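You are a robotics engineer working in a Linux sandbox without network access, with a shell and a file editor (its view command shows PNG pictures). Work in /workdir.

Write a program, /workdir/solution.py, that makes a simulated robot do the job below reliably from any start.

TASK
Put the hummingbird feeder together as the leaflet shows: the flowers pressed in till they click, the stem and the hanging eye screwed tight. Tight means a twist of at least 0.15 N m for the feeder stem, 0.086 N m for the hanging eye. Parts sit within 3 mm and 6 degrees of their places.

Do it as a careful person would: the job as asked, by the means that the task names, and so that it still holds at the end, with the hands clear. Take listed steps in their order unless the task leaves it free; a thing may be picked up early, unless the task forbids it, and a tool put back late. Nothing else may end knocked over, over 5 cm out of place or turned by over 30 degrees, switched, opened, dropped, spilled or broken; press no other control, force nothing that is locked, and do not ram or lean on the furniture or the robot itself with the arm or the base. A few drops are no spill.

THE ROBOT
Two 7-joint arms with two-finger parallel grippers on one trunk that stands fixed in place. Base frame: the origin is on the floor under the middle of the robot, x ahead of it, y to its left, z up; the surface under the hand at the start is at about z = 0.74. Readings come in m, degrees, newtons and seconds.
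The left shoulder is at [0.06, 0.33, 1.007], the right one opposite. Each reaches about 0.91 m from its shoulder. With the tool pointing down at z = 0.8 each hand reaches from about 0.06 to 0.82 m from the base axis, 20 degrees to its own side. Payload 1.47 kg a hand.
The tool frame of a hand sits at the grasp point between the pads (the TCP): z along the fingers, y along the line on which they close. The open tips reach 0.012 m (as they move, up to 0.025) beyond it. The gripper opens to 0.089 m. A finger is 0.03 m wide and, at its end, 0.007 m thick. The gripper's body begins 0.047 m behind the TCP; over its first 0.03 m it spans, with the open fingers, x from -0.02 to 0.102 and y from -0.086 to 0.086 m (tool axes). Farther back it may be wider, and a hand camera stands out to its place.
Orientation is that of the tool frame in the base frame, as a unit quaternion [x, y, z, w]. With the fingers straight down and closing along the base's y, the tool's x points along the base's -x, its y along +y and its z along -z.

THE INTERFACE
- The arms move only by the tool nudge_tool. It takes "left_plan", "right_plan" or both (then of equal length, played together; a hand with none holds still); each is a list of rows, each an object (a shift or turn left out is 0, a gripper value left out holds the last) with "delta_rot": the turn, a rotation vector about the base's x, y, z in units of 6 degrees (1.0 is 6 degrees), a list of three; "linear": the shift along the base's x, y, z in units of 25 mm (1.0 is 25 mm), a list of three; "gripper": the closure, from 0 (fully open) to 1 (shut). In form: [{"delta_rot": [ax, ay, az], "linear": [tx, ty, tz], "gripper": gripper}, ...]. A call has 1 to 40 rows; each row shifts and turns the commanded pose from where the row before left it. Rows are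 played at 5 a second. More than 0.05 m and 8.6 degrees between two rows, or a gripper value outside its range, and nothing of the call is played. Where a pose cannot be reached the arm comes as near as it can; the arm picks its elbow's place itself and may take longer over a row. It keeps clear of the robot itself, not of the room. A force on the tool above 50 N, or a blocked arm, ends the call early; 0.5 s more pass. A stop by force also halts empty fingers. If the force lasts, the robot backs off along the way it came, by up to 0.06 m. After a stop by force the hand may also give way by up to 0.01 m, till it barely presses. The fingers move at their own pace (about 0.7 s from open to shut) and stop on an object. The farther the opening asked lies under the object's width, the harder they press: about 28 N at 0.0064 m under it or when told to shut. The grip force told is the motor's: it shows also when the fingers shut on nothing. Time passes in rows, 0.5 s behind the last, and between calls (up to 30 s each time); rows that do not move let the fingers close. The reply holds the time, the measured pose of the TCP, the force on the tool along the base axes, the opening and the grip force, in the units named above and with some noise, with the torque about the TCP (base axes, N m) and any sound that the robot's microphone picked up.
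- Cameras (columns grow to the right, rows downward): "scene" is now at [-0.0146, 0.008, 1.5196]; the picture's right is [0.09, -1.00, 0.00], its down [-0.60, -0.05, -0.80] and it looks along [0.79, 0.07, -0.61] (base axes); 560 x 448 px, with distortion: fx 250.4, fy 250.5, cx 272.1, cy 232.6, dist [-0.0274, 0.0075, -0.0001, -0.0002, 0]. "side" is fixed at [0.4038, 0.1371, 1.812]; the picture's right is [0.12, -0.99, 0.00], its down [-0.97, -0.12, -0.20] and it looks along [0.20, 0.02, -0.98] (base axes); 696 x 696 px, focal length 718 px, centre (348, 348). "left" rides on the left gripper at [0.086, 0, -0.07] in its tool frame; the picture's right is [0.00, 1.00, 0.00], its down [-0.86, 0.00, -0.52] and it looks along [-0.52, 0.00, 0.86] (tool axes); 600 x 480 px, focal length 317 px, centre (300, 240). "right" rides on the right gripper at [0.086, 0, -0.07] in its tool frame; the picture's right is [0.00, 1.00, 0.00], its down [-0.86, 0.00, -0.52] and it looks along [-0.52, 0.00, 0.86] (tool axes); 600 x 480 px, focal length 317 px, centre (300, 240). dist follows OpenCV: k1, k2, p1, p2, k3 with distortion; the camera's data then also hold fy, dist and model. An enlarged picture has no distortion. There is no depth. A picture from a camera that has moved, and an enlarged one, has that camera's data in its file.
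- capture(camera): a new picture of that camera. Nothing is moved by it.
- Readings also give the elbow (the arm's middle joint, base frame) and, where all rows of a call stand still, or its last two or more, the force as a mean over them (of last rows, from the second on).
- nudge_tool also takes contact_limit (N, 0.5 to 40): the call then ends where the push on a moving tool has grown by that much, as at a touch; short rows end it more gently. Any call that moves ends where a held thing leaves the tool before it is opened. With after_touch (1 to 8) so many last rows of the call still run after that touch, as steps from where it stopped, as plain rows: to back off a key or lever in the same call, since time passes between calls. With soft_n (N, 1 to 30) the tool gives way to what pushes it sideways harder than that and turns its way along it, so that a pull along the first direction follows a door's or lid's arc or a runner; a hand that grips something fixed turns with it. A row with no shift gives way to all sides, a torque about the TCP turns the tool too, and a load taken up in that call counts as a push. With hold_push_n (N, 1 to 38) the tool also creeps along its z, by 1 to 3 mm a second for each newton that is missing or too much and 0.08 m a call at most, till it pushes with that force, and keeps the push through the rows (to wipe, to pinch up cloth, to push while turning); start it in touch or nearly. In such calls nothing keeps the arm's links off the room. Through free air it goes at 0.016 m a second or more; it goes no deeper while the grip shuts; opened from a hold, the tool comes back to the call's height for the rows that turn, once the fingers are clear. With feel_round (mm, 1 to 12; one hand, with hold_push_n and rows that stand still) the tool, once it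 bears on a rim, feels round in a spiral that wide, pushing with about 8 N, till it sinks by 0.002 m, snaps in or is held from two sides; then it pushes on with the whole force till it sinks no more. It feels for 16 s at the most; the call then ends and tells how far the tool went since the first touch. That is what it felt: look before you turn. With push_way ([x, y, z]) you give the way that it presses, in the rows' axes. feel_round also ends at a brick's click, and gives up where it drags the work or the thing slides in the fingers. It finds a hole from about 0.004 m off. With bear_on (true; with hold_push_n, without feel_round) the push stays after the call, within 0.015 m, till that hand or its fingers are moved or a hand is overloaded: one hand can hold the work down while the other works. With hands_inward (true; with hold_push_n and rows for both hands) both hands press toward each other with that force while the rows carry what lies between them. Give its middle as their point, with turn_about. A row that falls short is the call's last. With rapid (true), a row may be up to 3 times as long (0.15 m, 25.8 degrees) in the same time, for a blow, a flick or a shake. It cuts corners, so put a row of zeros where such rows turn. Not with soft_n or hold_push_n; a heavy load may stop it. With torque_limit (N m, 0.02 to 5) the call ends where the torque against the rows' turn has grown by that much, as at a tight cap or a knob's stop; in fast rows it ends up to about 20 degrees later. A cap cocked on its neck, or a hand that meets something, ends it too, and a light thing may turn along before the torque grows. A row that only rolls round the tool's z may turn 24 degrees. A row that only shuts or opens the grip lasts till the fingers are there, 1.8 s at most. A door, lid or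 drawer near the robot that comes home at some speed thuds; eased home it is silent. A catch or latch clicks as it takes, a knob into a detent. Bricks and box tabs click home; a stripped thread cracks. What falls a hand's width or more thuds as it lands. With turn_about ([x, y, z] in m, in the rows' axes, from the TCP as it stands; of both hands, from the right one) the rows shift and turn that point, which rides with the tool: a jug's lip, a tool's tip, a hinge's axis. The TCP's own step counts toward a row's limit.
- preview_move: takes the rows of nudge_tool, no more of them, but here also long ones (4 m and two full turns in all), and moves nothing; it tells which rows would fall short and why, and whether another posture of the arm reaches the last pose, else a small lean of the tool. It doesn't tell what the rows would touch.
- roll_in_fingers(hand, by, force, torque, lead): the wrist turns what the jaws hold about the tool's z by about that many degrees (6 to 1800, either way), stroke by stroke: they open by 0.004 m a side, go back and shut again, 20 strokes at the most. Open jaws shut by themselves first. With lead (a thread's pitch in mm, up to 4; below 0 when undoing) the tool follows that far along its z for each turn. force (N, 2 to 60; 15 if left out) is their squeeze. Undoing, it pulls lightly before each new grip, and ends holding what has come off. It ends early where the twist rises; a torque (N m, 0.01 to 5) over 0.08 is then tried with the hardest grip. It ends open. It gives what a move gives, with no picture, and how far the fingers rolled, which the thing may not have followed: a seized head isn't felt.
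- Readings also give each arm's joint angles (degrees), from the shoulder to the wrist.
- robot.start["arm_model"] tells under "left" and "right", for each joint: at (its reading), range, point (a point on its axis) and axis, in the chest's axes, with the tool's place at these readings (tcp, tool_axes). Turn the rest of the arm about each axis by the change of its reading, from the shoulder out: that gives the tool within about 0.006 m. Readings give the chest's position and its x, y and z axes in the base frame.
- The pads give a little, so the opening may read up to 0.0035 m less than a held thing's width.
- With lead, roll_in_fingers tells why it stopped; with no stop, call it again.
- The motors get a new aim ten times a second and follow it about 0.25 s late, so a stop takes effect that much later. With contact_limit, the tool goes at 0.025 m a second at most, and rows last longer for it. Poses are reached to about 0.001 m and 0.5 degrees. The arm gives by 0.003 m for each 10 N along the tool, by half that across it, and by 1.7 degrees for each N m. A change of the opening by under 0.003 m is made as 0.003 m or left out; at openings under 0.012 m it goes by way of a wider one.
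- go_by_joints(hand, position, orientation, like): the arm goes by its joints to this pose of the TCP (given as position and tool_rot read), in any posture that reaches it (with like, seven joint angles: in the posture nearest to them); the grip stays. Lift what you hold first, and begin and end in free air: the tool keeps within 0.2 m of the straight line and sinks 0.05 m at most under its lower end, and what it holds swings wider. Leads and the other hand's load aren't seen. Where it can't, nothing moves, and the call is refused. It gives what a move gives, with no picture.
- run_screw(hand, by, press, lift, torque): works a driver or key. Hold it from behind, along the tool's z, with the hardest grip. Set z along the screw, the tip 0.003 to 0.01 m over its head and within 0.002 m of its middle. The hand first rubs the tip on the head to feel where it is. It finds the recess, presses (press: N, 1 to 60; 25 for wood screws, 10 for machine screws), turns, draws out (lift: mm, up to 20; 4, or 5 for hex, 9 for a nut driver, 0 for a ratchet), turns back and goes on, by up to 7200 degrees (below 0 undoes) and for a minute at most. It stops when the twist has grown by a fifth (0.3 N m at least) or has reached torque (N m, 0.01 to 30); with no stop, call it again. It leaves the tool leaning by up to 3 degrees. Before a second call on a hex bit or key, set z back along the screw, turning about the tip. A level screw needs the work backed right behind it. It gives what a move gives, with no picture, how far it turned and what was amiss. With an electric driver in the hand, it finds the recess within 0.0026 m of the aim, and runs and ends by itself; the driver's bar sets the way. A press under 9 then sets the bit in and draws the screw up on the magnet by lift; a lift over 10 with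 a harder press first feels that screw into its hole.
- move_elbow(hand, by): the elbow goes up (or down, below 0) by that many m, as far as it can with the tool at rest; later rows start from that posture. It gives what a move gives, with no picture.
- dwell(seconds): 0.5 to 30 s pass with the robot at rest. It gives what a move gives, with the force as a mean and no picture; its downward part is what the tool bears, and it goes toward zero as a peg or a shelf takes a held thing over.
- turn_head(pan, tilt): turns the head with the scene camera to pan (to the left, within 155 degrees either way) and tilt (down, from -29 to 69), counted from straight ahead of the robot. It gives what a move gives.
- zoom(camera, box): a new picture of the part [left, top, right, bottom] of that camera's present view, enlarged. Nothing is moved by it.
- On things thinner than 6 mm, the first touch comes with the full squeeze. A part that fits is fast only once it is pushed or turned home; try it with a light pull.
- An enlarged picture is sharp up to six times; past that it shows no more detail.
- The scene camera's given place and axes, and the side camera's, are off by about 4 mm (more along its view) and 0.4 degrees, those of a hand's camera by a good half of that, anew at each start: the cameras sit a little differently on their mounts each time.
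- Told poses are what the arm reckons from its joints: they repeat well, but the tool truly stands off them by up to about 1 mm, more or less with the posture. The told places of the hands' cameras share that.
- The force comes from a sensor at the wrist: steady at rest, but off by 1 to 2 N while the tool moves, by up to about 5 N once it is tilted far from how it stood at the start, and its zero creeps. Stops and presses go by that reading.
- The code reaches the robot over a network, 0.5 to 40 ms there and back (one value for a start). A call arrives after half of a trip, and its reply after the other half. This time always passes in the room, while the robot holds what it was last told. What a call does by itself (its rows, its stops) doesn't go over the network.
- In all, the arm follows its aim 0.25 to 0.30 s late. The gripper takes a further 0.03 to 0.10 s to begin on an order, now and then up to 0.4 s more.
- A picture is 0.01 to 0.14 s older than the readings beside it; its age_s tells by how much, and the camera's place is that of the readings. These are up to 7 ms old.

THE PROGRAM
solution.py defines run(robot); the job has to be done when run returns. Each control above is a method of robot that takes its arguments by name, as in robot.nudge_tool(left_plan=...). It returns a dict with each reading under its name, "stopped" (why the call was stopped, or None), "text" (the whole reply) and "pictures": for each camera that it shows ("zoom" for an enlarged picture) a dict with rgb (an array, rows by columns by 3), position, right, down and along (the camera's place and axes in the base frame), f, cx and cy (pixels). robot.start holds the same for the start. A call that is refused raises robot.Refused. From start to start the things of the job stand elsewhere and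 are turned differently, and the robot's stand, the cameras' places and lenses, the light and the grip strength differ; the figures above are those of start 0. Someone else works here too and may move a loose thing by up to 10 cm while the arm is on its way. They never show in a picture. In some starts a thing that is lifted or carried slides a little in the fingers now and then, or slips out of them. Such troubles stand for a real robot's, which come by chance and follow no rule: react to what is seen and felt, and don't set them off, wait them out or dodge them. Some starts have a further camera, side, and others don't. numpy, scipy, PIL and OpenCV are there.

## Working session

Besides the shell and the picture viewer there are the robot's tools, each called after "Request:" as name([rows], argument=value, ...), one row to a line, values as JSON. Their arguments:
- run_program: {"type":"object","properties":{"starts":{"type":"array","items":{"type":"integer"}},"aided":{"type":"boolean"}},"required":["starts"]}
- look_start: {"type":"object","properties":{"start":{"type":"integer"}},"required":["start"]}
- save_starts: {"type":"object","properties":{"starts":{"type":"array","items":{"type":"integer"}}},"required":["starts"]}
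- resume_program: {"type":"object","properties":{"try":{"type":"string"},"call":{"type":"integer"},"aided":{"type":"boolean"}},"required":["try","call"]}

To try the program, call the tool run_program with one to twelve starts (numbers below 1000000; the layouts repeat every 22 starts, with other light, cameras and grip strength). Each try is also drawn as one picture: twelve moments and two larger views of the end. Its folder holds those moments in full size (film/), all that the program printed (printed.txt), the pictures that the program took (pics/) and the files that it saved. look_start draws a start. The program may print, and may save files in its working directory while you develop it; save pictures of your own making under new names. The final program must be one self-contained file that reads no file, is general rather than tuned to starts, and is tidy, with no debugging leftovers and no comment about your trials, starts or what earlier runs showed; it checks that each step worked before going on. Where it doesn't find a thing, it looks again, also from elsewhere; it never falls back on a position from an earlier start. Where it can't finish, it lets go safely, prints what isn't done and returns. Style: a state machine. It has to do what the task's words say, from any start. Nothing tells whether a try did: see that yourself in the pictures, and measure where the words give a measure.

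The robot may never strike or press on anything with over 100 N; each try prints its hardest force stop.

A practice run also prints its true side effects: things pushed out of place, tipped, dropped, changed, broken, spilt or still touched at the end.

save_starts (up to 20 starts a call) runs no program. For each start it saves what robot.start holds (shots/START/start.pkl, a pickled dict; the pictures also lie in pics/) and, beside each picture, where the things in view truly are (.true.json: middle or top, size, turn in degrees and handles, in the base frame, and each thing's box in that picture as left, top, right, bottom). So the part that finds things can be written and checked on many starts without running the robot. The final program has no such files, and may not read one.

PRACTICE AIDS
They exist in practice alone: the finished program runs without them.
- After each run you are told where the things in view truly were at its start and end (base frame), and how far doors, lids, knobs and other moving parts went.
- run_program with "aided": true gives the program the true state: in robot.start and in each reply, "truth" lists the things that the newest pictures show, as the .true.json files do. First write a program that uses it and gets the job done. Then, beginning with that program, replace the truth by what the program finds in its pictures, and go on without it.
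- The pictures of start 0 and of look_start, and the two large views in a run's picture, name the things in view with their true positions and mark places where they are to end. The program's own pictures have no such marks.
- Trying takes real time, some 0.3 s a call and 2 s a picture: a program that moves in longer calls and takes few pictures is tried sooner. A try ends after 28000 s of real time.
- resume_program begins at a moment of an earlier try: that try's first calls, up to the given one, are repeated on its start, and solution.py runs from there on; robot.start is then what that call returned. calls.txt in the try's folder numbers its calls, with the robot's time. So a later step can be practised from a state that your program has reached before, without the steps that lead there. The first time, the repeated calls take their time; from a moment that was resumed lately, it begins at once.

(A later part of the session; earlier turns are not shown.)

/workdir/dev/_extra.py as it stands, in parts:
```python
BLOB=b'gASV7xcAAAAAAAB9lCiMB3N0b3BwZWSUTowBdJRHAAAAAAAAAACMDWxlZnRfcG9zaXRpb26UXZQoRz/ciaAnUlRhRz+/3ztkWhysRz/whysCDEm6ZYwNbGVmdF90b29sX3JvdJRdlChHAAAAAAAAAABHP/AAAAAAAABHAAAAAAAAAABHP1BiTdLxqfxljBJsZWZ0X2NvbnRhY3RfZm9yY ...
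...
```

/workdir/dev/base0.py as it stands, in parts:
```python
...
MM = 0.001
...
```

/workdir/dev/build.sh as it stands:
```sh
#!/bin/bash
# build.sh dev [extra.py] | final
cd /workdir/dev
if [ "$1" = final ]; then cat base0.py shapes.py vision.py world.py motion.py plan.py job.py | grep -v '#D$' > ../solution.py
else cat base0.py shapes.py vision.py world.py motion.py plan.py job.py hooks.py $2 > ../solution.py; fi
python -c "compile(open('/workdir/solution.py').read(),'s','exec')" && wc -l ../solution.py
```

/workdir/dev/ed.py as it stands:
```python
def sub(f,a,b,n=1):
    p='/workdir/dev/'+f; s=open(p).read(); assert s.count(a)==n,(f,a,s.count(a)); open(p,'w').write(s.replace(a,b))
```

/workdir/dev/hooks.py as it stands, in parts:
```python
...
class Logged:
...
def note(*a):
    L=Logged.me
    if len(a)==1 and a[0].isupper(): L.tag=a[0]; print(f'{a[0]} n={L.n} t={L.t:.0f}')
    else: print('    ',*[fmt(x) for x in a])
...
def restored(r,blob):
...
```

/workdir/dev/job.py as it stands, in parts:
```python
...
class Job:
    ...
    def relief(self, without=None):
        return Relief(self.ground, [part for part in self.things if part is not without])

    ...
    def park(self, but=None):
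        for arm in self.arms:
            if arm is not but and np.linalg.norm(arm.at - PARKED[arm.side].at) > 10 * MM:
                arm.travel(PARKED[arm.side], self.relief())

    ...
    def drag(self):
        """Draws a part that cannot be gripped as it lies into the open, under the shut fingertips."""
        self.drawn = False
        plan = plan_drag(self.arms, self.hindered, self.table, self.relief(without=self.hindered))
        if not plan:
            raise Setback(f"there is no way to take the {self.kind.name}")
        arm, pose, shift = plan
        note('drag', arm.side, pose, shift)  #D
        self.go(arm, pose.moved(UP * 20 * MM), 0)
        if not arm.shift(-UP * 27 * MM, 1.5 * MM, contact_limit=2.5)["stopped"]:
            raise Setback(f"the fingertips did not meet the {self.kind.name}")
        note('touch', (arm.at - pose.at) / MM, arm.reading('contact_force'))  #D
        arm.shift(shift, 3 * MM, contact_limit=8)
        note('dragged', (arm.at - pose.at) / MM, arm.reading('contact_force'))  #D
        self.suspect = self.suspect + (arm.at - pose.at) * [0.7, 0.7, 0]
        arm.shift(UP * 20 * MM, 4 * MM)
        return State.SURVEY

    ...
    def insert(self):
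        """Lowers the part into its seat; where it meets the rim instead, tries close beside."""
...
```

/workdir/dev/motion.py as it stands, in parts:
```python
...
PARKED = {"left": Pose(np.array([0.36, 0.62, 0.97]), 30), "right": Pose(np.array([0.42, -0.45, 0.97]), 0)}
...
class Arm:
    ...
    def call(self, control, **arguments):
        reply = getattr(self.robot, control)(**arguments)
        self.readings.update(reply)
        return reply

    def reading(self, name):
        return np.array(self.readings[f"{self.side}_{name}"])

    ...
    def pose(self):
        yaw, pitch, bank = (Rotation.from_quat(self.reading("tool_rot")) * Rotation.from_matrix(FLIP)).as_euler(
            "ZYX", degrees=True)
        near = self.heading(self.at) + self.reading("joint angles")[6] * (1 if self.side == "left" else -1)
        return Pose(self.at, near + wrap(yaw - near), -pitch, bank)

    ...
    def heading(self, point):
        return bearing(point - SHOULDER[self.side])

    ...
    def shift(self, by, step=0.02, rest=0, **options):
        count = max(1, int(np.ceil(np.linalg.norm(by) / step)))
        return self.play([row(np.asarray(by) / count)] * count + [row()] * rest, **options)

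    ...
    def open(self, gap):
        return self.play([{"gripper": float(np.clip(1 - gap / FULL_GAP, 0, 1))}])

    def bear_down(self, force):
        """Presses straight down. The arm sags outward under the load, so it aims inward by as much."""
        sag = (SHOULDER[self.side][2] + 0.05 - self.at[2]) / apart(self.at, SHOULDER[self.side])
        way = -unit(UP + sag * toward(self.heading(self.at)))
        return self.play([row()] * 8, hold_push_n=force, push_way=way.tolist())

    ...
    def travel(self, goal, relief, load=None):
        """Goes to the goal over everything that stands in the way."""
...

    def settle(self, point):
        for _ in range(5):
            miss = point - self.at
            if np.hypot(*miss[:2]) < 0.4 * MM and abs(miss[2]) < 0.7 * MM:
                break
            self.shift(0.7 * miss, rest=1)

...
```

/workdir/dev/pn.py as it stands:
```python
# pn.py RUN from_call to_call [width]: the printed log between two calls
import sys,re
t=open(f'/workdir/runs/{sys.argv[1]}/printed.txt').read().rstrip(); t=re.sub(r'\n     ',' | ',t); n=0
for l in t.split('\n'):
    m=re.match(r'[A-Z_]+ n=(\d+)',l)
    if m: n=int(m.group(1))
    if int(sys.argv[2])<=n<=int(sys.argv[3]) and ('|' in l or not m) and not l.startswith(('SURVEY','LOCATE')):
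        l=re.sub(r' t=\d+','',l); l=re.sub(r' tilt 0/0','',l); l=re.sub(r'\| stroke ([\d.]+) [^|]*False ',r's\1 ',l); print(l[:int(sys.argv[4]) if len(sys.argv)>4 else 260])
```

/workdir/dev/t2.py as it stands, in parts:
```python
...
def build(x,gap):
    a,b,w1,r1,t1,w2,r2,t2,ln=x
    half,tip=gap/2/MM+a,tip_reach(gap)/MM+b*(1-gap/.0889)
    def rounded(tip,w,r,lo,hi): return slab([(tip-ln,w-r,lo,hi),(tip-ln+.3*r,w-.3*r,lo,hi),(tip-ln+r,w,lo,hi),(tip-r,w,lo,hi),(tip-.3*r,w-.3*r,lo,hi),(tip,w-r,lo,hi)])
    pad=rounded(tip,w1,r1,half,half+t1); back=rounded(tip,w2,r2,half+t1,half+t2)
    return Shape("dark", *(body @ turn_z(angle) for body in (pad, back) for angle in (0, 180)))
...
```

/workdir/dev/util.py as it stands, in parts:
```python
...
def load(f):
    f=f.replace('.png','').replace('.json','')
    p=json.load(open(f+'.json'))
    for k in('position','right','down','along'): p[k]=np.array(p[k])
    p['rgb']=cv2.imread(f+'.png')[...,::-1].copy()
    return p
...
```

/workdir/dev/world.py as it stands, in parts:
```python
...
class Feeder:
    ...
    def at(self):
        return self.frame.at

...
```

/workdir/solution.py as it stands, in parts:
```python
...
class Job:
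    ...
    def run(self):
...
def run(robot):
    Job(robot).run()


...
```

```bash
cd /workdir; python dev/pn.py 026_start13 400 620 330
```

```text
AIM n=410 | held [1.45 0.27 -0.37] 0.824 | held is vs[-0.6 0.1 0.3] | target [0.06 0.46 0.00] 0.963
INSERT n=412 | down [0.000 0.000 0.000] -2.3 [-0.30 -0.70 0.40] True None
PRESS n=414 | press 18 True [-0.70 -1.80 18.80] [0.6585 0.1072 0.8156]
CHECK n=419 | feeder [0.6590 0.1626 0.7400] 27.7 vs[-2.0 0.6 -0.0] | check [0.69 -0.33 -0.38] 0.787
CHOOSE n=424 | move stem left <[0.7435 0.0490 0.8108] y-37 l8> <[0.5434 0.0410 0.8108] y-31 l8> False 0.000
APPROACH n=425 | look [0.87 0.13 -0.00] 0.759 vs[-0.1 -0.0 -0.0]
GRIP n=427 | gap 0.024 [24.70] [-0.60 -0.30 -0.10] | gripped [-8.31 -0.35 69.82] 0.748 vs[-0.6 0.3 -0.1] | bias [0.16 -0.00 -0.17]
SET_DOWN n=436 | DROP stem [0.6349 0.0440 0.8703] 8.2
Setback in SET_DOWN: test drop
Setback in STUDY: the right hand fell short of its aim
STUDY n=462 | study [0.7081 -0.0050 0.7520] 0.823 ([0.6755 0.0206 0.7513] 78.8 -43.5 vs[-4.1 4.2 3.6 tilt 79/79])
DRAG n=466 | drag right <[0.7239 -0.0129 0.7992] y26 l8> [-0.035 0.035 0.000] | touch [-0.06 0.59 1.59] [0.00 0.30 -0.30] | dragged [-35.66 36.19 1.69] [-0.40 0.20 -0.40]
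STUDY n=474 | study [0.6868 0.0115 0.7613] 0.772 ([0.6754 0.0204 0.7506] 77.5 -42.9 vs[-4.0 4.6 2.9 tilt 77/79])
DRAG n=478 | drag right <[0.7520 -0.0389 0.8000] y23 l8> [-0.043 0.025 0.000] | touch [0.05 1.01 -0.62] [-0.30 0.40 -0.10] | dragged [-42.35 25.91 -0.22] [-0.10 0.30 -0.50]
STUDY n=486 | study [0.6822 0.0046 0.7616] 0.830 ([0.6743 0.0213 0.7503] 78.1 -43.6 vs[-3.4 3.9 2.6 tilt 78/79])
DRAG n=490 | drag right <[0.7416 -0.0305 0.7988] y24 l8> [-0.043 0.025 0.000] | touch [0.20 0.46 -2.18] [-0.20 0.30 -0.10] | dragged [-42.40 25.46 -1.58] [-0.10 0.50 -1.00]
STUDY n=498 | study [0.6807 0.0047 0.7608] 0.769 ([0.6713 0.0258 0.7507] 88.9 -46.4 vs[-3.6 3.7 2.7 tilt 89/90])
DRAG n=502 | drag left <[0.6930 -0.0063 0.7886] y-87 l8> [-0.035 0.035 0.000] | touch [0.58 0.87 -3.70] [-0.60 -0.30 0.20] | dragged [-35.52 35.57 -4.00] [0.00 -0.60 -0.50]
STUDY n=510 | study [0.6816 0.0138 0.7517] 0.731 ([0.6494 0.0614 0.7505] 89.0 -57.0 vs[-4.3 2.6 2.5 tilt 89/90])
DRAW n=515 | draw [-0.009 0.049 0.000] | gap 0.028 [25.20] [-0.50 -0.40 -0.10] | feeder [0.6499 0.2115 0.7400] 23.6 vs[-1.1 1.5 -0.0]
STUDY n=537 | study [0.6771 0.0186 0.7514] 0.726 ([0.6493 0.0612 0.7508] 89.1 -57.0 vs[-4.4 2.4 2.9 tilt 89/90])
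DRAG n=542 | drag left <[0.6667 0.0254 0.7886] y-86 l8> [0.000 0.050 0.000] | touch [0.41 -0.21 -3.64] [-0.80 -0.90 0.20] | dragged [0.71 49.69 -3.64] [-0.50 -1.20 -0.20]
STUDY n=550 | study [0.6776 0.0532 0.7516] 0.781 ([0.6426 0.0758 0.7507] 89.4 -53.2 vs[-5.1 3.3 2.8 tilt 89/90])
CHOOSE n=555 | move stem left <[0.6771 0.0298 0.7645] y-53 l0> <[0.5858 0.4201 0.7662] y129 l-1> False 90.0
APPROACH n=556 | look [-0.06 0.12 0.00] 0.714 vs[-5.2 3.4 2.8 tilt 89/90]
GRIP n=559 | gap 0.024 [25.00] [0.30 0.60 0.70] | gripped [-57.17 0.07 14.15] 0.714 vs[-5.3 3.4 3.1 tilt 90/90] | bias [0.34 -0.01 -0.31]
Setback in SET_DOWN: stopped in row 6 (left hand): the held thing left the tool; the commanded pose is now the measured one
STUDY n=586 | study [0.6920 0.0216 0.7520] 0.329 ([0.7012 0.0074 0.7506] 87.6 123.6 vs[-19.5 32.8 2.6 tilt 88/90])
SEARCH n=590 | stock 3 0.841 ([0.6895 0.0248 0.7520])
STUDY n=592 | study [0.6895 0.0248 0.7520] 0.793 ([0.6685 0.0562 0.7505] 89.1 -56.3 vs[-4.7 2.8 2.5 tilt 89/90])
DRAG n=596 | drag left <[0.6861 0.0307 0.7868] y-86 l0> [-0.025 0.043 0.000] | touch [1.09 -0.17 1.62] [-0.10 -0.90 -0.60] | dragged [-24.81 41.83 1.32] [0.00 -0.50 -0.80]
STUDY n=604 | study [0.6794 0.0430 0.7514] 0.789 ([0.6684 0.0564 0.7503] 89.0 -56.1 vs[-4.6 3.1 2.3 tilt 89/90])
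DRAG n=609 | drag left <[0.6854 0.0305 0.7865] y-86 l0> [-0.025 0.043 0.000] | touch [0.11 0.04 1.66] [-0.20 -0.60 -0.30] | dragged [-25.39 42.44 1.76] [-0.20 -0.80 -0.50]
STUDY n=617 | study [0.6791 0.0438 0.7511] 0.812 ([0.6681 0.0568 0.7503] 89.1 -56.1 vs[-4.9 2.5 2.3 tilt 89/90])
```

```bash
cd /workdir; python dev/pn.py 026_start14 240 560 300
```

```text
GRIP n=240 | gap 0.024 [26.20] [-0.40 1.30 0.50] | gripped [-23.64 0.82 69.18] 0.624 vs[-0.4 -0.1 -0.2 tilt 1/1] | bias [0.011 0.009 -0.011]
SET_DOWN n=253 | DROP stem [0.6967 0.0061 0.8727] 24.1
Setback in SET_DOWN: test drop
STUDY n=267 | study [0.7379 -0.0657 0.7520] 0.801 ([0.7360 -0.0284 0.7524] 90.1 -85.7 vs[-2.3 0.1 4.4 tilt 90/90])
DRAG n=272 | drag right <[0.7458 -0.0330 0.7901] y23 l8> [-0.025 -0.043 0.000] | touch [1.00 0.07 -0.04] [0.30 0.10 -0.10] | dragged [-24.90 -42.03 -0.44] [0.40 0.10 -0.60]
STUDY n=280 | study [0.7224 -0.1087 0.7524] 0.830 ([0.7357 -0.0289 0.7509] 89.4 -85.5 vs[-2.5 -0.3 2.9 tilt 89/90])
DRAG n=285 | drag right <[0.7456 -0.0350 0.7887] y23 l8> [-0.025 -0.043 0.000] | touch [-0.38 0.19 1.19] [-0.30 0.10 0.60] | dragged [-25.98 -42.31 1.49] [0.50 0.20 -0.20]
STUDY n=293 | study [0.7215 -0.1094 0.7514] 0.866 ([0.7355 -0.0288 0.7510] 89.4 -85.4 vs[-2.6 -0.2 3.0 tilt 89/90])
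DRAG n=298 | drag right <[0.7448 -0.0332 0.7888] y23 l8> [-0.025 -0.043 0.000] | touch [0.2841 0.1295 0.9573] [0.50 -0.30 -0.20] | dragged [-26.12 -42.57 0.96] [0.60 0.10 -0.30]
STUDY n=306 | study [0.7213 -0.1094 0.7515] 0.828 ([0.7360 -0.0290 0.7510] 89.4 -85.5 vs[-2.2 -0.4 3.0 tilt 89/90])
DRAG n=311 | drag right <[0.7456 -0.0334 0.7888] y23 l8> [-0.025 -0.043 0.000] | touch [0.61 0.93 1.37] [-0.70 0.10 2.80] | dragged [-25.39 -42.57 1.37] [0.40 0.20 -0.40]
STUDY n=319 | study [0.7222 -0.1097 0.7515] 0.841 ([0.7357 -0.0291 0.7509] 89.4 -85.5 vs[-2.4 -0.5 2.9 tilt 89/90])
DRAG n=324 | drag right <[0.7455 -0.0335 0.7887] y23 l8> [-0.025 -0.043 0.000] | touch [-0.00 -0.79 1.18] [0.40 -0.10 -0.30] | dragged [-25.30 -43.09 1.08] [0.70 0.20 -0.40]
STUDY n=332 | study [0.7221 -0.1101 0.7515] 0.856 ([0.7357 -0.0293 0.7509] 89.5 -85.5 vs[-2.5 -0.7 2.9 tilt 89/90])
DRAG n=337 | drag right <[0.7452 -0.0337 0.7887] y23 l8> [-0.025 -0.043 0.000] | touch [-0.03 -0.40 1.27] [1.00 0.00 0.20] | dragged [-25.53 -42.30 0.97] [0.70 0.30 -0.40]
STUDY n=345 | study [0.7219 -0.1097 0.7514] 0.836 ([0.7358 -0.0295 0.7507] 89.4 -85.5 vs[-2.4 0.1 2.7 tilt 89/90])
DRAG n=350 | drag right <[0.7458 -0.0339 0.7884] y23 l8> [-0.025 -0.043 0.000] | touch [0.08 0.57 1.55] [0.70 0.20 -0.40] | dragged [-25.72 -42.03 1.15] [0.50 0.10 -0.50]
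STUDY n=358 | study [0.7218 -0.1098 0.7512] 0.836 ([0.7357 -0.0295 0.7508] 89.3 -85.3 vs[-2.4 0.2 2.8 tilt 89/90])
DRAG n=363 | drag right <[0.7461 -0.0463 0.7885] y22 l8> [-0.025 -0.043 0.000] | touch [-0.29 -0.24 1.46] [0.70 0.10 0.00] | dragged [-26.09 -42.44 1.16] [0.40 0.40 -0.60]
STUDY n=371 | study [0.7216 -0.1100 0.7514] 0.878 ([0.7357 -0.0294 0.7510] 89.4 -85.4 vs[-2.5 0.2 3.0 tilt 89/90])
DRAG n=376 | drag right <[0.7451 -0.0339 0.7888] y23 l8> [-0.025 -0.043 0.000] | touch [0.37 0.35 1.23] [0.20 0.00 0.10] | dragged [-25.13 -42.65 1.73] [0.40 0.50 -0.30]
STUDY n=384 | study [0.7222 -0.1101 0.7515] 0.845 ([0.7356 -0.0297 0.7507] 89.2 -85.4 vs[-2.5 -0.0 2.7 tilt 89/90])
DRAG n=389 | drag right <[0.7459 -0.0465 0.7885] y22 l8> [-0.025 -0.043 0.000] | touch [-0.03 0.37 1.44] [0.70 0.30 0.20] | dragged [-25.83 -42.43 1.24] [0.50 0.00 -0.40]
STUDY n=397 | study [0.7217 -0.1102 0.7514] 0.876 ([0.7357 -0.0294 0.7511] 89.5 -85.5 vs[-2.5 0.2 3.1 tilt 90/90])
DRAG n=402 | drag right <[0.7448 -0.0339 0.7888] y23 l8> [-0.025 -0.043 0.000] | touch [0.3183 0.4843 1.0653] [0.50 0.20 -0.10] | dragged [-24.98 -42.62 0.97] [0.40 0.00 -0.40]
STUDY n=410 | study [0.7222 -0.1101 0.7515] 0.863 ([0.7357 -0.0297 0.7508] 89.4 -85.5 vs[-2.5 -0.1 2.8 tilt 89/90])
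DRAG n=415 | drag right <[0.7453 -0.0341 0.7886] y23 l8> [-0.025 -0.043 0.000] | touch [0.08 0.14 1.46] [0.60 0.00 0.20] | dragged [-25.22 -41.76 1.76] [0.40 0.00 -0.60]
STUDY n=423 | study [0.7221 -0.1098 0.7514] 0.855 ([0.7358 -0.0300 0.7508] 89.3 -85.4 vs[-2.3 -0.4 2.8 tilt 89/90])
DRAG n=428 | drag right <[0.7458 -0.0416 0.7886] y23 l8> [-0.025 -0.043 0.000] | touch [-0.10 0.32 1.38] [0.80 -0.30 0.30] | dragged [-25.70 -42.08 1.48] [0.50 0.00 -0.80]
STUDY n=436 | study [0.7219 -0.1103 0.7515] 0.816 ([0.7359 -0.0301 0.7512] 89.5 -85.4 vs[-2.2 -0.5 3.2 tilt 89/90])
DRAG n=441 | drag right <[0.7454 -0.0345 0.7889] y23 l8> [-0.025 -0.043 0.000] | touch [-0.02 -0.10 1.15] [0.00 0.00 -0.30] | dragged [-26.12 -43.00 0.95] [0.40 -0.40 -0.70]
STUDY n=449 | study [0.7217 -0.1110 0.7516] 0.848 ([0.7357 -0.0306 0.7507] 89.2 -85.3 vs[-2.4 0.1 2.7 tilt 89/90])
DRAG n=454 | drag right <[0.7466 -0.0473 0.7884] y22 l8> [-0.035 -0.035 0.000] | touch [0.21 0.23 1.66] [0.90 0.00 -0.10] | dragged [-35.39 -36.07 1.66] [0.70 0.10 -0.70]
Setback in STUDY: the right hand fell short of its aim
Setback in STUDY: the right hand fell short of its aim
Setback in STUDY: the right hand fell short of its aim
Setback in STUDY: the right hand fell short of its aim
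Setback in STUDY: the right hand fell short of its aim
Setback in STUDY: the right hand fell short of its aim
Setback in STUDY: the right hand fell short of its aim
STUDY n=540 | study [0.7150 -0.1066 0.7513] 0.881 ([0.7357 -0.0306 0.7504] 89.3 -85.4 vs[-2.4 0.0 2.4 tilt 89/90])
DRAG n=544 | drag right <[0.7450 -0.0350 0.7882] y23 l8> [-0.035 -0.035 0.000]
Setback in DRAG: the right hand fell short of its aim
Not done: stem, ant moat, seal, hanging eye
```

```bash
cd /workdir; cat dev/lg.py; python - <<'E'
import pickle,numpy as np
L=pickle.load(open('runs/026_start14/log.pkl','rb'))
for e in L:
    if e['n'] in (272,273,276,281,282,441,442,446,449,450,452,454,455,456,457,458,459,460,461,462,463,464,465,466,467,468,469,470,471,472,473,474,475,476,477,478) and e['call']=='nudge_tool':
        print(e['n'],e['stack'][2:5],np.round(e['right_position'],3),np.round(e['right_joint angles']),np.round(e['right_elbow'],2), e['text'][:0], len(e['args'].get('right_plan',[])))
for e in L:
    if e['n'] in (462,463,464,465): print(e['n'],e['text'][:700])
E
python -c "
import pickle
st,S=pickle.load(open('/workdir/runs/026_start14/snaps.pkl','rb'))
for s in ('left','right'): print([j['range'] for j in st['arm_model'][s]['joints']] if 'joints' in st['arm_model'][s] else st['arm_model'][s])
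"
```

```text
import pickle,sys,numpy as np
L=pickle.load(open(sys.argv[1]+'/log.pkl','rb')); a,b=int(sys.argv[2]),int(sys.argv[3]); names=sys.argv[4:]
for e in L:
    if a<=e['n']<=b:
        k=e['args']; h='right' if 'right_plan' in k else 'left'; pl=k.get(h+'_plan')
        s=''
        if pl:
            d=np.sum([r.get('linear',[0,0,0]) for r in pl],0)*25; w=np.sum([r.get('delta_rot',[0,0,0]) for r in pl],0)*6
            s=f"{h[0]} n{len(pl)} d{np.round(d,1).tolist()} w{round(w[2])} "+(f"g{pl[0]['gripper']:.2f}" if 'gripper' in pl[0] else '')+str({x:y for x,y in k.items() if 'plan' not in x} or '')
            s+=f" t{e['t']} p{e[h+'_position']} F{e[h+'_contact_force']} Tz{e[h+'_torque'][2]} gap{e[h+'_finger_gap']} {e.get('heard','')} {(e['stopped'] or '')[:60]}"
        else: s=e['call']+' '+str(e['tag'])
        tr=[(t['centre'],t['yaw'],t['tilt']) for t in e.get('truth',[]) for n in names if t['name'].endswith(n)]
        print(e['n'],e['stack'][min(3,len(e['stack'])-1)] if pl else e['stack'][1],s,tr or '')
273 ['open', 'go', 'drag'] [ 0.714 -0.027  0.836] [ 39.  54. -24.  64.  23.  56.  -7.] [ 0.28 -0.18  1.14]  1
276 ['shift', 'drag', 'run'] [ 0.721 -0.075  0.79 ] [ 35.  56. -22.  68.  23.  52. -13.] [ 0.29 -0.19  1.13]  17
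281 ['open', 'go', 'study'] [ 0.419 -0.45   0.97 ] [ 30. -25. -43. 134. -18.  66.  -3.] [ 0.   -0.41  1.29]  1
282 ['follow', 'follow', 'travel'] [ 0.744 -0.149  0.837] [ 25.  64. -26.  43.  24.  77. -11.] [ 0.33 -0.23  1.09]  15
442 ['open', 'go', 'drag'] [ 0.715 -0.066  0.836] [ 36.  65. -37.  44.  34.  78.  -8.] [ 0.31 -0.19  1.09]  1
446 ['shift', 'drag', 'run'] [ 0.72  -0.077  0.81 ] [ 42.  57. -36.  67.  36.  57. -19.] [ 0.28 -0.17  1.13]  5
450 ['open', 'go', 'study'] [ 0.42  -0.451  0.969] [ 46. -33. -55. 133. -28.  70.   6.] [-0.   -0.46  1.27]  1
455 ['open', 'go', 'drag'] [ 0.715 -0.066  0.836] [ 37.  64. -36.  46.  33.  77.  -8.] [ 0.3  -0.19  1.1 ]  1
456 ['follow', 'follow', 'travel'] [ 0.746 -0.048  0.809] [ 38.  69. -38.  45.  38.  67. -12.] [ 0.31 -0.18  1.08]  3
457 ['shift', 'drag', 'run'] [ 0.747 -0.047  0.79 ] [ 37.  70. -37.  46.  39.  65. -12.] [ 0.31 -0.18  1.07]  18
458 ['shift', 'drag', 'run'] [ 0.711 -0.083  0.79 ] [ 45.  58. -38.  71.  40.  55. -20.] [ 0.28 -0.16  1.13]  17
459 ['shift', 'drag', 'run'] [ 0.711 -0.083  0.81 ] [ 45.  56. -39.  71.  38.  57. -20.] [ 0.27 -0.17  1.14]  5
460 ['follow', 'follow', 'travel'] [ 0.42  -0.449  0.97 ] [ 48. -35. -56. 132. -30.  71.   7.] [-0.   -0.47  1.26]  16
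463 ['open', 'go', 'study'] [ 0.42  -0.449  0.97 ] [ 48. -34. -56. 132. -30.  71.   8.] [-0.   -0.46  1.27]  1
464 ['follow', 'follow', 'travel'] [ 0.737 -0.147  0.836] [ 176.  -66. -132.   49.  -44.   79.   11.] [ 0.34 -0.31  1.09]  15
466 ['follow', 'follow', 'travel'] [ 0.709 -0.07   0.836] [175. -82. -91.  48. -83.  94.  25.] [ 0.35 -0.3   1.05]  4
467 ['follow', 'follow', 'travel'] [ 0.419 -0.45   0.971] [ 83. -84. -58. 127. -65. 111.  36.] [ 0.07 -0.62  1.07]  16
470 ['follow', 'follow', 'travel'] [ 0.419 -0.45   0.971] [ 83. -84. -58. 127. -65. 110.  36.] [ 0.07 -0.62  1.06]  0
472 ['follow', 'follow', 'travel'] [ 0.419 -0.45   0.971] [ 83. -84. -58. 127. -65. 110.  36.] [ 0.07 -0.62  1.06]  0
475 ['follow', 'follow', 'travel'] [ 0.737 -0.146  0.837] [171. -82. -92.  44. -83.  95.  17.] [ 0.36 -0.32  1.05]  15
477 ['follow', 'follow', 'travel'] [ 0.709 -0.069  0.836] [176. -81. -92.  47. -82.  94.  24.] [ 0.35 -0.3   1.05]  4
478 ['follow', 'follow', 'travel'] [ 0.42 -0.45  0.97] [ 83. -85. -58. 127. -65. 111.  36.] [ 0.07 -0.62  1.06]  16
462 3.71 times; it has an f, cx and cy of its own
463 t: 758.7
left_position: [0.3602, 0.6202, 0.9715]
left_tool_rot: [0.967, 0.256, -0.002, 0.002]
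left_contact_force: [-0.3, 1.6, 0.1]
left_mean force: [-0.19, 1.63, 0.07]
left_torque: [-0.22, -0.06, 0.02]
left_finger_gap: 0.0888
left_grip_force: 0.0
left_joint angles: [-28.5, -10.0, -14.7, 126.6, -2.8, 63.4, -12.0]
left_elbow: [0.0531, 0.3409, 1.304]
right_position: [0.4202, -0.449, 0.9702]
right_tool_rot: [1.0, -0.001, -0.001, 0.0]
right_contact_force: [0.7, 0.3, -0.8]
right_mean force: [0.74, 0.14, -0.73]
right_torque: [-0.04, 0.12, -0.01]
right_finger_gap: 0.0888
right_grip_force: 0.0
right_joint angles: [47.9, -34.5, -56.4, 132.4, -29.9, 71.1, 7.5]
right_elbow: [-0.003, -0.465, 1.2652]
righ
464 t: 762.3
left_position: [0.3601, 0.6205, 0.9715]
left_tool_rot: [0.967, 0.256, -0.002, 0.002]
left_contact_force: [-0.2, 1.6, 0.2]
left_torque: [-0.22, -0.04, 0.02]
left_finger_gap: 0.0888
left_grip_force: 0.2
left_joint angles: [-28.5, -10.1, -14.7, 126.6, -2.8, 63.4, -12.0]
left_elbow: [0.0531, 0.3409, 1.304]
right_position: [0.7366, -0.1468, 0.8358]
right_tool_rot: [0.986, 0.165, -0.001, -0.001]
right_contact_force: [1.0, 0.4, -0.6]
right_torque: [-0.05, 0.15, 0.0]
right_finger_gap: 0.0888
right_grip_force: 0.1
right_joint angles: [175.5, -66.1, -132.0, 48.6, -43.7, 79.0, 11.1]
right_elbow: [0.3442, -0.3129, 1.0929]
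right joints allow a turn about the tool's z of: [160.0, -190.0]
chest po
465 1.34 times; it has an f, cx and cy of its own
{'at': [40.0, -9.82, -12.6, 121.45, -2.29, 68.13, -151.58], 'range': [[-175.0, 175.0], [-116.0, 118.0], [-175.0, 175.0], [-3.0, 181.0], [-175.0, 175.0], [-95.0, 178.0], [-175.0, 175.0]], 'point': [[0.06, 0.33, 0.0], [0.06, 0.33, 0.0], [0.0217, 0.3621, 0.2887], [0.0678, 0.3384, 0.2974], [0.3741, 0.1761, 0.2418], [0.3741, 0.1761, 0.2418], [0.441, 0.1399, 0.1449]], 'axis': [[0.0, 0.0, -1.0], [0.6428, 0.766, 0.0], [0.1306, -0.1096, -0.9854], [0.4627, 0.8858, -0.0372], [-0.8162, 0.442, 0.3722], [0.4762, 0.8794, 0.0], [-0.0003, 0.0002, 1.0]], 'slides': [False, False, False, False, False, False, False], 'tcp': [0.441, 0.1398, -0.0049], 'tool_axes': [[-1.0, 0.0002, -0.0003], [0.0002, 1.0, -0.0002], [0.0003, -0.0002, -1.0]]}
{'at': [93.29, -29.55, -64.03, 121.49, -27.43, 74.37, -139.45], 'range': [[-175.0, 175.0], [-116.0, 118.0], [-175.0, 175.0], [-3.0, 181.0], [-175.0, 175.0], [-95.0, 178.0], [-175.0, 175.0]], 'point': [[0.06, -0.33, 0.0], [0.06, -0.33, 0.0], [0.0683, -0.4743, 0.2549], [0.1143, -0.4516, 0.2662], [0.4023, -0.2524, 0.2399], [0.4023, -0.2524, 0.2399], [0.46, -0.2031, 0.1429]], 'axis': [[0.0, 0.0, 1.0], [-0.9983, -0.0575, 0.0], [0.0283, -0.4924, 0.8699], [-0.4822, 0.7556, 0.4434], [0.7319, 0.6256, -0.2702], [-0.6498, 0.7601, -0.0001], [-0.0005, -0.0006, -1.0]], 'slides': [False, False, False, False, False, False, False], 'tcp': [0.4599, -0.2031, -0.0069], 'tool_axes': [[-1.0, 0.0003, 0.0005], [0.0003, 1.0, -0.0006], [-0.0005, -0.0006, -1.0]]}
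```

```bash
cd /workdir; python - <<'E'
import pickle,numpy as np,glob
np.set_printoptions(linewidth=200,suppress=True)
for d in sorted(glob.glob('runs/02[456]*')+glob.glob('runs/014*')):
    try: L=pickle.load(open(d+'/log.pkl','rb'))
    except Exception as ex: print(d,ex); continue
    out=d[5:]
    for s,P in (('left',(0.36,0.62,0.97)),('right',(0.42,-0.45,0.97))):
        J=np.array([e[s+'_joint angles'] for e in L if s+'_joint angles' in e and np.linalg.norm(np.array(e[s+'_position'])-P)<.01 and s+'_plan' in e['args']])
        A=np.array([e[s+'_joint angles'] for e in L if s+'_joint angles' in e])
        if len(J): out+=f' | {s} first {np.round(J[0][:3])} last {np.round(J[-1][:3])} max|j1| {np.abs(A[:,0]).max():.0f} |j3| {np.abs(A[:,2]).max():.0f} |j5| {np.abs(A[:,4]).max():.0f}'
    t=open(d+'/printed.txt').read()
    print(out,t.count('fell short'))
E
```

```text
014_start22 | left first [  7. -15. -47.] last [  7. -15. -48.] max|j1| 31 |j3| 48 |j5| 12 | right first [ 26. -23. -40.] last [ 25. -22. -39.] max|j1| 80 |j3| 45 |j5| 22 0
014_start23 | left first [ -5. -12. -36.] last [ -5. -13. -37.] max|j1| 18 |j3| 37 |j5| 8 | right first [ 26. -23. -40.] last [ 27. -24. -41.] max|j1| 81 |j3| 49 |j5| 22 0
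014_start28 | left first [ -5. -13. -36.] last [ -4. -12. -37.] max|j1| 18 |j3| 37 |j5| 8 | right first [ 25. -22. -39.] last [ 24. -22. -39.] max|j1| 76 |j3| 44 |j5| 26 0
014_start30 | left first [-17. -11. -26.] last [-18. -11. -25.] max|j1| 18 |j3| 26 |j5| 5 | right first [ 25. -23. -39.] last [ 24. -23. -39.] max|j1| 77 |j3| 44 |j5| 25 0
014_start32 | left first [-12. -11. -30.] last [-11. -12. -31.] max|j1| 12 |j3| 31 |j5| 7 | right first [ 25. -23. -40.] last [ 25. -23. -39.] max|j1| 78 |j3| 45 |j5| 24 0
014_start33 | left first [-18. -11. -25.] last [-18. -11. -24.] max|j1| 18 |j3| 25 |j5| 5 | right first [ 25. -23. -39.] last [ 24. -23. -39.] max|j1| 75 |j3| 43 |j5| 26 0
014_start35 | left first [-18. -11. -25.] last [-18. -11. -25.] max|j1| 18 |j3| 25 |j5| 5 | right first [ 27. -24. -41.] last [ 26. -23. -40.] max|j1| 83 |j3| 52 |j5| 17 0
014_start36 | left first [-16. -11. -26.] last [-17. -11. -25.] max|j1| 17 |j3| 26 |j5| 5 | right first [ 24. -22. -39.] last [ 26. -23. -40.] max|j1| 77 |j3| 63 |j5| 20 0
014_start37 | left first [ -5. -12. -36.] last [ -5. -12. -36.] max|j1| 17 |j3| 36 |j5| 8 | right first [ 31. -25. -44.] last [ 33. -26. -46.] max|j1| 90 |j3| 61 |j5| 29 0
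014_start39 | left first [-14. -11. -28.] last [-15. -11. -27.] max|j1| 15 |j3| 28 |j5| 6 | right first [ 25. -22. -39.] last [ 25. -23. -39.] max|j1| 77 |j3| 43 |j5| 24 0
014_start41 | left first [ -4. -13. -38.] last [ -3. -13. -38.] max|j1| 19 |j3| 38 |j5| 9 | right first [ 26. -23. -40.] last [ 27. -23. -41.] max|j1| 79 |j3| 46 |j5| 24 0
014_start43 | left first [ -6. -12. -36.] last [ -6. -12. -36.] max|j1| 17 |j3| 36 |j5| 8 | right first [ 28. -24. -42.] last [ 29. -24. -42.] max|j1| 85 |j3| 51 |j5| 18 0
024_start1 | left first [-12. -12. -30.] last [-11. -11. -31.] max|j1| 53 |j3| 62 |j5| 25 | right first [ 26. -23. -40.] last [ -3. -18. -14.] max|j1| 82 |j3| 49 |j5| 45 0
024_start2 | left first [-12. -12. -30.] last [ -8. -12. -34.] max|j1| 49 |j3| 59 |j5| 28 | right first [ 44. -32. -54.] last [ 71. -65. -63.] max|j1| 176 |j3| 116 |j5| 78 0
024_start3 | left first [-17. -11. -25.] last [-11. -12. -32.] max|j1| 57 |j3| 48 |j5| 34 | right first [ 27. -23. -40.] last [ 48. -34. -57.] max|j1| 84 |j3| 57 |j5| 32 0
024_start9 | left first [-18. -11. -24.] last [-10. -12. -32.] max|j1| 38 |j3| 34 |j5| 26 | right first [-58. -22.  35.] last [-72. -26.  47.] max|j1| 133 |j3| 124 |j5| 47 0
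025_start12 | left first [-18. -11. -24.] last [-176.  -38.  104.] max|j1| 176 |j3| 140 |j5| 145 | right first [ 26. -23. -40.] last [ 81. -81. -59.] max|j1| 175 |j3| 106 |j5| 111 5
025_start16 | left first [-17. -11. -25.] last [-125.  -34.   69.] max|j1| 135 |j3| 132 |j5| 100 | right first [-10. -18.  -8.] last [ 36. -26. -48.] max|j1| 55 |j3| 59 |j5| 61 0
025_start4 | left first [-17. -11. -26.] last [-152.   25.  116.] max|j1| 154 |j3| 155 |j5| 137 | right first [ 27. -23. -41.] last [ 18. -21. -33.] max|j1| 84 |j3| 48 |j5| 32 0
025_start5 | left first [-19. -11. -24.] last [-72. -12.  26.] max|j1| 72 |j3| 47 |j5| 52 | right first [ 28. -24. -42.] last [ 28. -24. -41.] max|j1| 86 |j3| 51 |j5| 23 0
025_start7 | left first [-29. -11. -15.] last [-14. -11. -28.] max|j1| 29 |j3| 34 |j5| 21 | right first [ 25. -23. -39.] last [ 25. -23. -39.] max|j1| 77 |j3| 42 |j5| 25 0
025_start8 | left first [-18. -11. -25.] last [ -7. -12. -35.] max|j1| 68 |j3| 53 |j5| 48 | right first [ 27. -23. -41.] last [ -3. -18. -14.] max|j1| 83 |j3| 48 |j5| 59 0
026_start10 | left first [-11. -12. -31.] last [-115.  -25.   63.] max|j1| 167 |j3| 145 |j5| 170 | right first [ 26. -23. -40.] last [ 52. -38. -59.] max|j1| 171 |j3| 136 |j5| 53 0
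026_start11 | left first [-18. -11. -24.] last [-12. -12. -30.] max|j1| 71 |j3| 50 |j5| 90 | right first [ 34. -26. -47.] last [ 46. -33. -55.] max|j1| 98 |j3| 69 |j5| 84 0
026_start13 | left first [ -5. -12. -37.] last [-136.  -53.   70.] max|j1| 173 |j3| 163 |j5| 94 | right first [ 41. -30. -52.] last [ 35. -27. -47.] max|j1| 175 |j3| 140 |j5| 88 3
026_start14 | left first [-17. -11. -25.] last [-30. -10. -14.] max|j1| 40 |j3| 27 |j5| 23 | right first [ 32. -25. -45.] last [ 84. -86. -58.] max|j1| 176 |j3| 132 |j5| 86 8
026_start15 | left first [ -4. -12. -37.] last [-37. -10.  -7.] max|j1| 62 |j3| 56 |j5| 30 | right first [ 25. -23. -39.] last [ 35. -26. -47.] max|j1| 75 |j3| 47 |j5| 27 0
026_start7 | left first [-29. -11. -15.] last [-54. -10.  10.] max|j1| 110 |j3| 129 |j5| 88 | right first [ 25. -23. -39.] last [ 40.  34. -84.] max|j1| 116 |j3| 84 |j5| 175 1
```

```bash
cd /workdir; grep -h "^Setback" runs/02[3456]*/printed.txt | sed 's/row [0-9]*//' | sort | uniq -c | sort -rn
cat > dev/x2.py <<'E'

def experiment(r):
    j=restored(r,BLOB)
    for arm in j.arms:
        p=PARKED[arm.side]; s=1 if arm.side=='right' else -1; h=arm.heading(p.at)
        note('before',arm.reading('joint angles'),arm.at,Logged.me.t)
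        rep=arm.call('go_by_joints',hand=arm.side,position=p.at.tolist(),orientation=Rotation.from_matrix(p.axes).as_quat().tolist(),like=[s*h,-12,0,130,0,62,-s*(p.yaw-h)])
        note('after',arm.reading('joint angles'),arm.at,Logged.me.t,arm.pose); print(rep['text'][-400:])
E
python - <<'E'
import pickle
st,S=pickle.load(open('/workdir/runs/026_start14/snaps.pkl','rb')); print(sorted(S))
E
head -5 runs/026_start14/calls.txt; sed -n 468,474p runs/026_start14/calls.txt | cut -c1-150
```

```text
     38 Setback in AIM: test drop
     20 Setback in SET_DOWN: test drop
      9 Setback in STUDY: the right hand fell short of its aim
      9 Setback in APPROACH: the flower is not as it was seen
      6 Setback in SEARCH: the flower is nowhere to be seen
      6 Setback in CHOOSE: there is no way to take the ant moat
      6 Setback in APPROACH: the cover is not as it was seen
      4 Setback in LOCATE: the left hand fell short of its aim
      4 Setback in AIM: stopped in  (left hand): the held thing left the tool; the commanded pose is now the measured one
      3 Setback in GRIP: the hanging eye is not between the fingers
      3 Setback in APPROACH: the seal is not as it was seen
      3 Setback in APPROACH: the hanging eye is not as it was seen
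      2 Setback in LOCATE: the basin's post is not where it was
      2 Setback in GRIP: the fingers met something on their way to the flower
      2 Setback in APPROACH: the left hand fell short of its aim
      1 Setback in SET_DOWN: the right hand fell short of its aim
      1 Setback in SET_DOWN: stopped in  (left hand): the held thing left the tool; the commanded pose is now the measured one
      1 Setback in SEARCH: the seal is nowhere to be seen
      1 Setback in SEARCH: the hanging eye is nowhere to be seen
      1 Setback in SEARCH: the basin is nowhere to be seen
      1 Setback in GRIP: the fingers did not shut on the seal
      1 Setback in GRIP: stopped in  (left hand): the held thing left the tool; the commanded pose is now the measured one
      1 Setback in DRAG: there is no way to take the seal
      1 Setback in DRAG: the right hand fell short of its aim
      1 Setback in CHECK: the seal is not in its seat
      1 Setback in CHECK: the flower is not in its seat
      1 Setback in APPROACH: the stem is not as it was seen
      1 Setback in APPROACH: the ant moat is not as it was seen
      1 Setback in AIM: the place for the flower is not where it was
      1 Setback in AIM: stopped in  (right hand): the held thing left the tool; the commanded pose is now the measured one
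[2, 12, 30, 37, 67, 95, 122, 154, 178, 204, 234, 258, 264, 277, 290, 303, 316, 329, 342, 355, 368, 381, 394, 407, 420, 433, 446, 459, 466, 471, 477, 482, 488, 493, 499, 504, 510, 515, 521, 526, 532, 537, 546]
1 1.1 s turn_head
2 1.1 s capture
3 7.5 s nudge_tool
4 13.1 s nudge_tool
5 13.2 s zoom
468 767.7 s zoom
469 767.7 s zoom
470 772.5 s nudge_tool
471 772.5 s zoom
472 777.0 s nudge_tool
473 777.0 s zoom
474 777.1 s zoom
```

```bash
cd /workdir; cat > dev/resume.py <<'E'
# resume.py RUN fitted_count|survey_call [extra.py]: builds solution.py that goes on from that survey; prints the call
import sys,pickle,base64,os
st,S=pickle.load(open(f'/workdir/runs/{sys.argv[1]}/snaps.pkl','rb')); k=int(sys.argv[2])
n=k if k>12 else min(n for n,s in S.items() if s['feeder'] and s['feeder'][3] and len(s['feeder'][2])==k)
x=f"BLOB={base64.b64encode(pickle.dumps((st,S[n])))!r}\ndef experiment(r): restored(r,BLOB).run()\n"
for f in sys.argv[3:]: x+=open(f).read()
open('/workdir/dev/_extra.py','w').write(x); os.system('/workdir/dev/build.sh dev _extra.py')
L=pickle.load(open(f'/workdir/runs/{sys.argv[1]}/log.pkl','rb')); C=open(f'/workdir/runs/{sys.argv[1]}/calls.txt').read().split('\n')
e=[e for e in L if e['n']<=n and e['call']=='nudge_tool'][-1]
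print('log call',n,e['t'],[c for c in C if 'nudge' in c and abs(float(c.split()[1])-e['t'])<.3])
E
python dev/resume.py 026_start14 466 dev/x2.py;  python dev/resume.py 026_start14 471 dev/x2.py
```

```text
1732 ../solution.py
log call 466 763.8 ['466 763.8 s nudge_tool']
1732 ../solution.py
log call 471 772.5 ['470 772.5 s nudge_tool']
```

Request:
resume_program(try="026_start14", call=470, aided=true)

```text
start 14: the program ran to its end; ended at 779 s after 4 calls; force stops 0; side effects: none; picture: runs/027_start14/film.png
truly, at the start (base frame, m): feeder basin middle [0.646, 0.142, 0.778], turned -73.0 degrees; feeder cover middle [0.659, 0.409, 0.755], turned -103.0 degrees; ant moat middle [0.802, -0.086, 0.753], turned -85.0 degrees; moat seal middle [0.751, -0.205, 0.744], turned -126.0 degrees; feeder flower middle [0.609, -0.044, 0.757], turned -107.0 degrees; feeder flower middle [0.591, -0.105, 0.757], turned -107.0 degrees; feeder flower middle [0.573, -0.167, 0.757], turned -107.0 degrees; feeder flower middle [0.67, -0.062, 0.757], turned -107.0 degrees; feeder flower middle [0.652, -0.123, 0.757], turned -107.0 degrees; feeder flower middle [0.634, -0.185, 0.757], turned -107.0 degrees; feeder stem middle [0.802, -0.002, 0.791], turned -59.0 degrees; hanging eye middle [0.817, -0.183, 0.764], turned -74.0 degrees; flower block middle [0.621, -0.114, 0.749], turned -107.0 degrees
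truly, at the end (base frame, m): feeder basin middle [0.646, 0.141, 0.778], turned -73.0 degrees; feeder cover middle [0.647, 0.14, 0.789], turned -132.0 degrees; ant moat middle [0.802, -0.086, 0.753], turned -85.0 degrees; moat seal middle [0.751, -0.205, 0.744], turned -126.0 degrees; feeder flower middle [0.609, 0.099, 0.785], turned -97.0 degrees; feeder flower middle [0.702, 0.128, 0.785], turned -86.0 degrees; feeder flower middle [0.63, 0.194, 0.785], turned -107.0 degrees; feeder flower middle [0.592, 0.152, 0.785], turned -63.0 degrees; feeder flower middle [0.664, 0.087, 0.785], turned -76.0 degrees; feeder flower middle [0.685, 0.182, 0.785], turned -63.0 degrees; feeder stem middle [0.74, -0.081, 0.752], turned -175.0 degrees; hanging eye middle [0.817, -0.183, 0.764], turned -74.0 degrees; flower block middle [0.621, -0.114, 0.749], turned -106.0 degrees
```

```bash
cd /workdir; head -c 2500 runs/027_start14/printed.txt
```

```text
     before [9.00 33.50 13.10 88.90 -8.50 58.80 66.40] [0.6358 0.1286 0.8628] 773.5
     after [-42.30 -9.90 -1.70 127.10 -0.30 62.90 -13.80] [0.3595 0.6204 0.9699] 776.1 <[0.3595 0.6204 0.9699] y30 l-0>
_tool_rot: [1.0, 0.002, 0.003, 0.001]
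right_contact_force: [0.8, 0.0, -0.9]
right_torque: [0.0, 0.12, -0.03]
right_finger_gap: 0.0888
right_grip_force: 0.1
right_joint angles: [82.6, -84.0, -58.1, 127.3, -64.8, 110.5, 36.1]
right_elbow: [0.067, -0.6222, 1.065]
chest position: [-0.0001, 0.0001, 1.007]
chest axes: [[1.0, 0.0001, 0.0], [-0.0001, 1.0, 0.0], [0.0, 0.0, 1.0]]
head pan, tilt: [8.1, 47.9]
     before [82.60 -84.00 -58.10 127.30 -64.80 110.50 36.10] [0.4198 -0.4505 0.9713] 776.1
     after [-17.40 -17.40 -0.90 134.40 -0.40 62.90 -17.90] [0.4201 -0.4497 0.9695] 778.8 <[0.4201 -0.4497 0.9695] y-0 l0>

right_tool_rot: [1.0, -0.002, 0.001, 0.001]
right_contact_force: [0.6, 0.1, -1.3]
right_torque: [-0.04, 0.09, -0.01]
right_finger_gap: 0.0888
right_grip_force: 0.1
right_joint angles: [-17.4, -17.4, -0.9, 134.4, -0.4, 62.9, -17.9]
right_elbow: [0.024, -0.32, 1.3021]
chest position: [-0.0001, 0.0001, 1.007]
chest axes: [[1.0, 0.0, 0.0], [0.0, 1.0, 0.0], [0.0, 0.0, 1.0]]
head pan, tilt: [8.1, 47.9]
                                                                                                                                                                                                                                                                                                                                                                                                                                                                                                                                                                                                                                                                                                                                                                                                                                                                                                                                                                                                                                                                                                                                                                                                                                                                                                                                 
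```

```bash
cd /workdir; python - <<'E'
import sys; sys.path.insert(0,'dev')
from ed import sub
sub('dev/motion.py','''    def settle(self, point):''','''    def park(self, relief):
        """Takes the hand out of the way, and raises the elbow again where it has drifted aside."""
        goal, sense = PARKED[self.side], 1 if self.side == "right" else -1
        if np.linalg.norm(self.at - goal.at) > 10 * MM:
            self.travel(goal, relief)
        if abs(self.reading("joint angles")[2]) > 30:
            heading = self.heading(goal.at)
            self.call("go_by_joints", hand=self.side, position=goal.at.tolist(),
                      orientation=Rotation.from_matrix(goal.axes).as_quat().tolist(),
                      like=[sense * heading, -12, 0, 130, 0, 62, sense * (heading - goal.yaw)])

    def settle(self, point):''')
sub('dev/job.py','''            if arm is not but and np.linalg.norm(arm.at - PARKED[arm.side].at) > 10 * MM:
                arm.travel(PARKED[arm.side], self.relief())''','''            if arm is not but:
                arm.park(self.relief())''')
sub('dev/job.py','''        note('touch', (arm.at - pose.at) / MM, arm.reading('contact_force'))  #D
        arm.shift(shift, 3 * MM, contact_limit=8)
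''','''        arm.bear_down(5)
        note('touch', (arm.at - pose.at) / MM, arm.reading('contact_force'))  #D
        arm.shift(shift, 3 * MM, hold_push_n=5, push_way=[0, 0, -1])
''')
E
cat dev/ed.py; python dev/pn.py 026_start10 720 800 250; grep -n -A2 "^SURVEY n=7[0-9][0-9]" runs/026_start10/printed.txt | head -40
```

```text
def sub(f,a,b,n=1):
    p='/workdir/dev/'+f; s=open(p).read(); assert s.count(a)==n,(f,a,s.count(a)); open(p,'w').write(s.replace(a,b))
SEARCH n=732 | stock 0 1.000 ([0.5090 0.4293 0.7520])
STUDY n=734 | study [0.5090 0.4293 0.7520] 0.357 ([0.4691 0.4317 0.7292] 49.9 -179.8 vs[-223.6 569.7 -18.4 tilt 50/0])
SEARCH n=738 | stock 0 1.000 ([0.6808 0.0764 0.7900])
STUDY n=742 | study [0.6808 0.0764 0.7900] 0.091 ([0.7324 0.0779 0.8399] 79.5 161.3 vs[39.2 217.0 90.0 tilt 80/0])
SEARCH n=747 | stock 0 1.000 ([0.5526 0.2409 0.7980])
STUDY n=749 | study [0.5526 0.2409 0.7980] 0.127 ([0.5408 0.2588 0.8224] 59.6 -62.4 vs[-147.8 394.1 73.7 tilt 60/0])
SEARCH n=753 | stock 0 1.000 ([0.7269 0.1317 0.7520] [0.7098 0.1616 0.7980])
STUDY n=755 | study [0.7269 0.1317 0.7520] 0.000 ([0.7819 0.0888 0.7685] 46.0 158.8 vs[89.6 227.7 21.3 tilt 46/0])
STUDY n=759 | study [0.7098 0.1616 0.7980] 0.204 ([0.7586 0.1701 0.8599] 48.5 -179.4 vs[66.0 308.1 112.4 tilt 49/0])
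SEARCH n=763 | stock 0 1.000 ()
SEARCH n=766 | stock 0 1.000 ([0.7145 0.1827 0.7520] [0.6704 0.5529 0.7520] [0.6146 0.3725 0.7520] [0.6088 0.4633 0.7520])
STUDY n=769 | study [0.7145 0.1827 0.7520] 0.000 ([0.7628 0.2067 0.7664] 73.9 167.6 vs[69.5 345.4 16.8 tilt 74/0])
STUDY n=773 | study [0.6704 0.5529 0.7520] 0.000 ([0.7114 0.5978 0.7294] 71.1 -168.8 vs[18.2 735.1 -20.1 tilt 71/0])
STUDY n=777 | study [0.6146 0.3725 0.7520] 0.037 ([0.6136 0.3845 0.8020] 3.9 150.5 vs[-76.4 522.5 61.3 tilt 4/0])
STUDY n=781 | study [0.6088 0.4633 0.7520] 0.000 ([0.6567 0.4389 0.7812] 74.1 -153.7 vs[-36.3 575.5 31.6 tilt 74/0])
Setback in SEARCH: the seal is nowhere to be seen
STUDY n=793 | study [0.6686 -0.1357 0.7700] 0.356 ([0.6900 -0.1317 0.7490] 57.7 -62.2 vs[1.3 3.7 0.6 tilt 58/0])
SEARCH n=797 | stock 1 0.848 ([0.5592 -0.2657 0.7520] [0.6752 0.0873 0.7520] [0.6057 0.1802 0.8880] [0.6969 -0.1111 0.7700])
STUDY n=800 | study [0.5592 -0.2657 0.7520] 0.000 ([0.5067 -0.3278 0.7198] 47.1 -92.2 vs[-183.4 -192.4 -27.5 tilt 47/0])
465:SURVEY n=707 t=1007
466-     stock 2 0.764 ()
467-CHOOSE n=710 t=1012
--
479:SURVEY n=724 t=1030
480-     stock 1 0.855 ([0.6688 -0.1357 0.7700])
481-     LANDED (((0.690 -0.138 0.744) 0)) feeder [0.6048 0.1515 0.7400]
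--
486:SURVEY n=729 t=1037
487-     stock 0 1.000 ()
488-CHOOSE n=732 t=1041
--
537:SURVEY n=785 t=1122
538-     stock 1 0.846 ([0.6689 -0.1356 0.7700])
539-CHOOSE n=788 t=1125
--
543:SURVEY n=790 t=1130
544-     stock 1 0.848 ([0.6686 -0.1357 0.7700])
545-CHOOSE n=793 t=1134Traceback (most recent call last):
  File "<stdin>", line 3, in <module>
  File "/workdir/dev/ed.py", line 2, in sub
    p='/workdir/dev/'+f; s=open(p).read(); assert s.count(a)==n,(f,a,s.count(a)); open(p,'w').write(s.replace(a,b))
                           ~~~~^^^
FileNotFoundError: [Errno 2] No such file or directory: '/workdir/dev/dev/motion.py'
```

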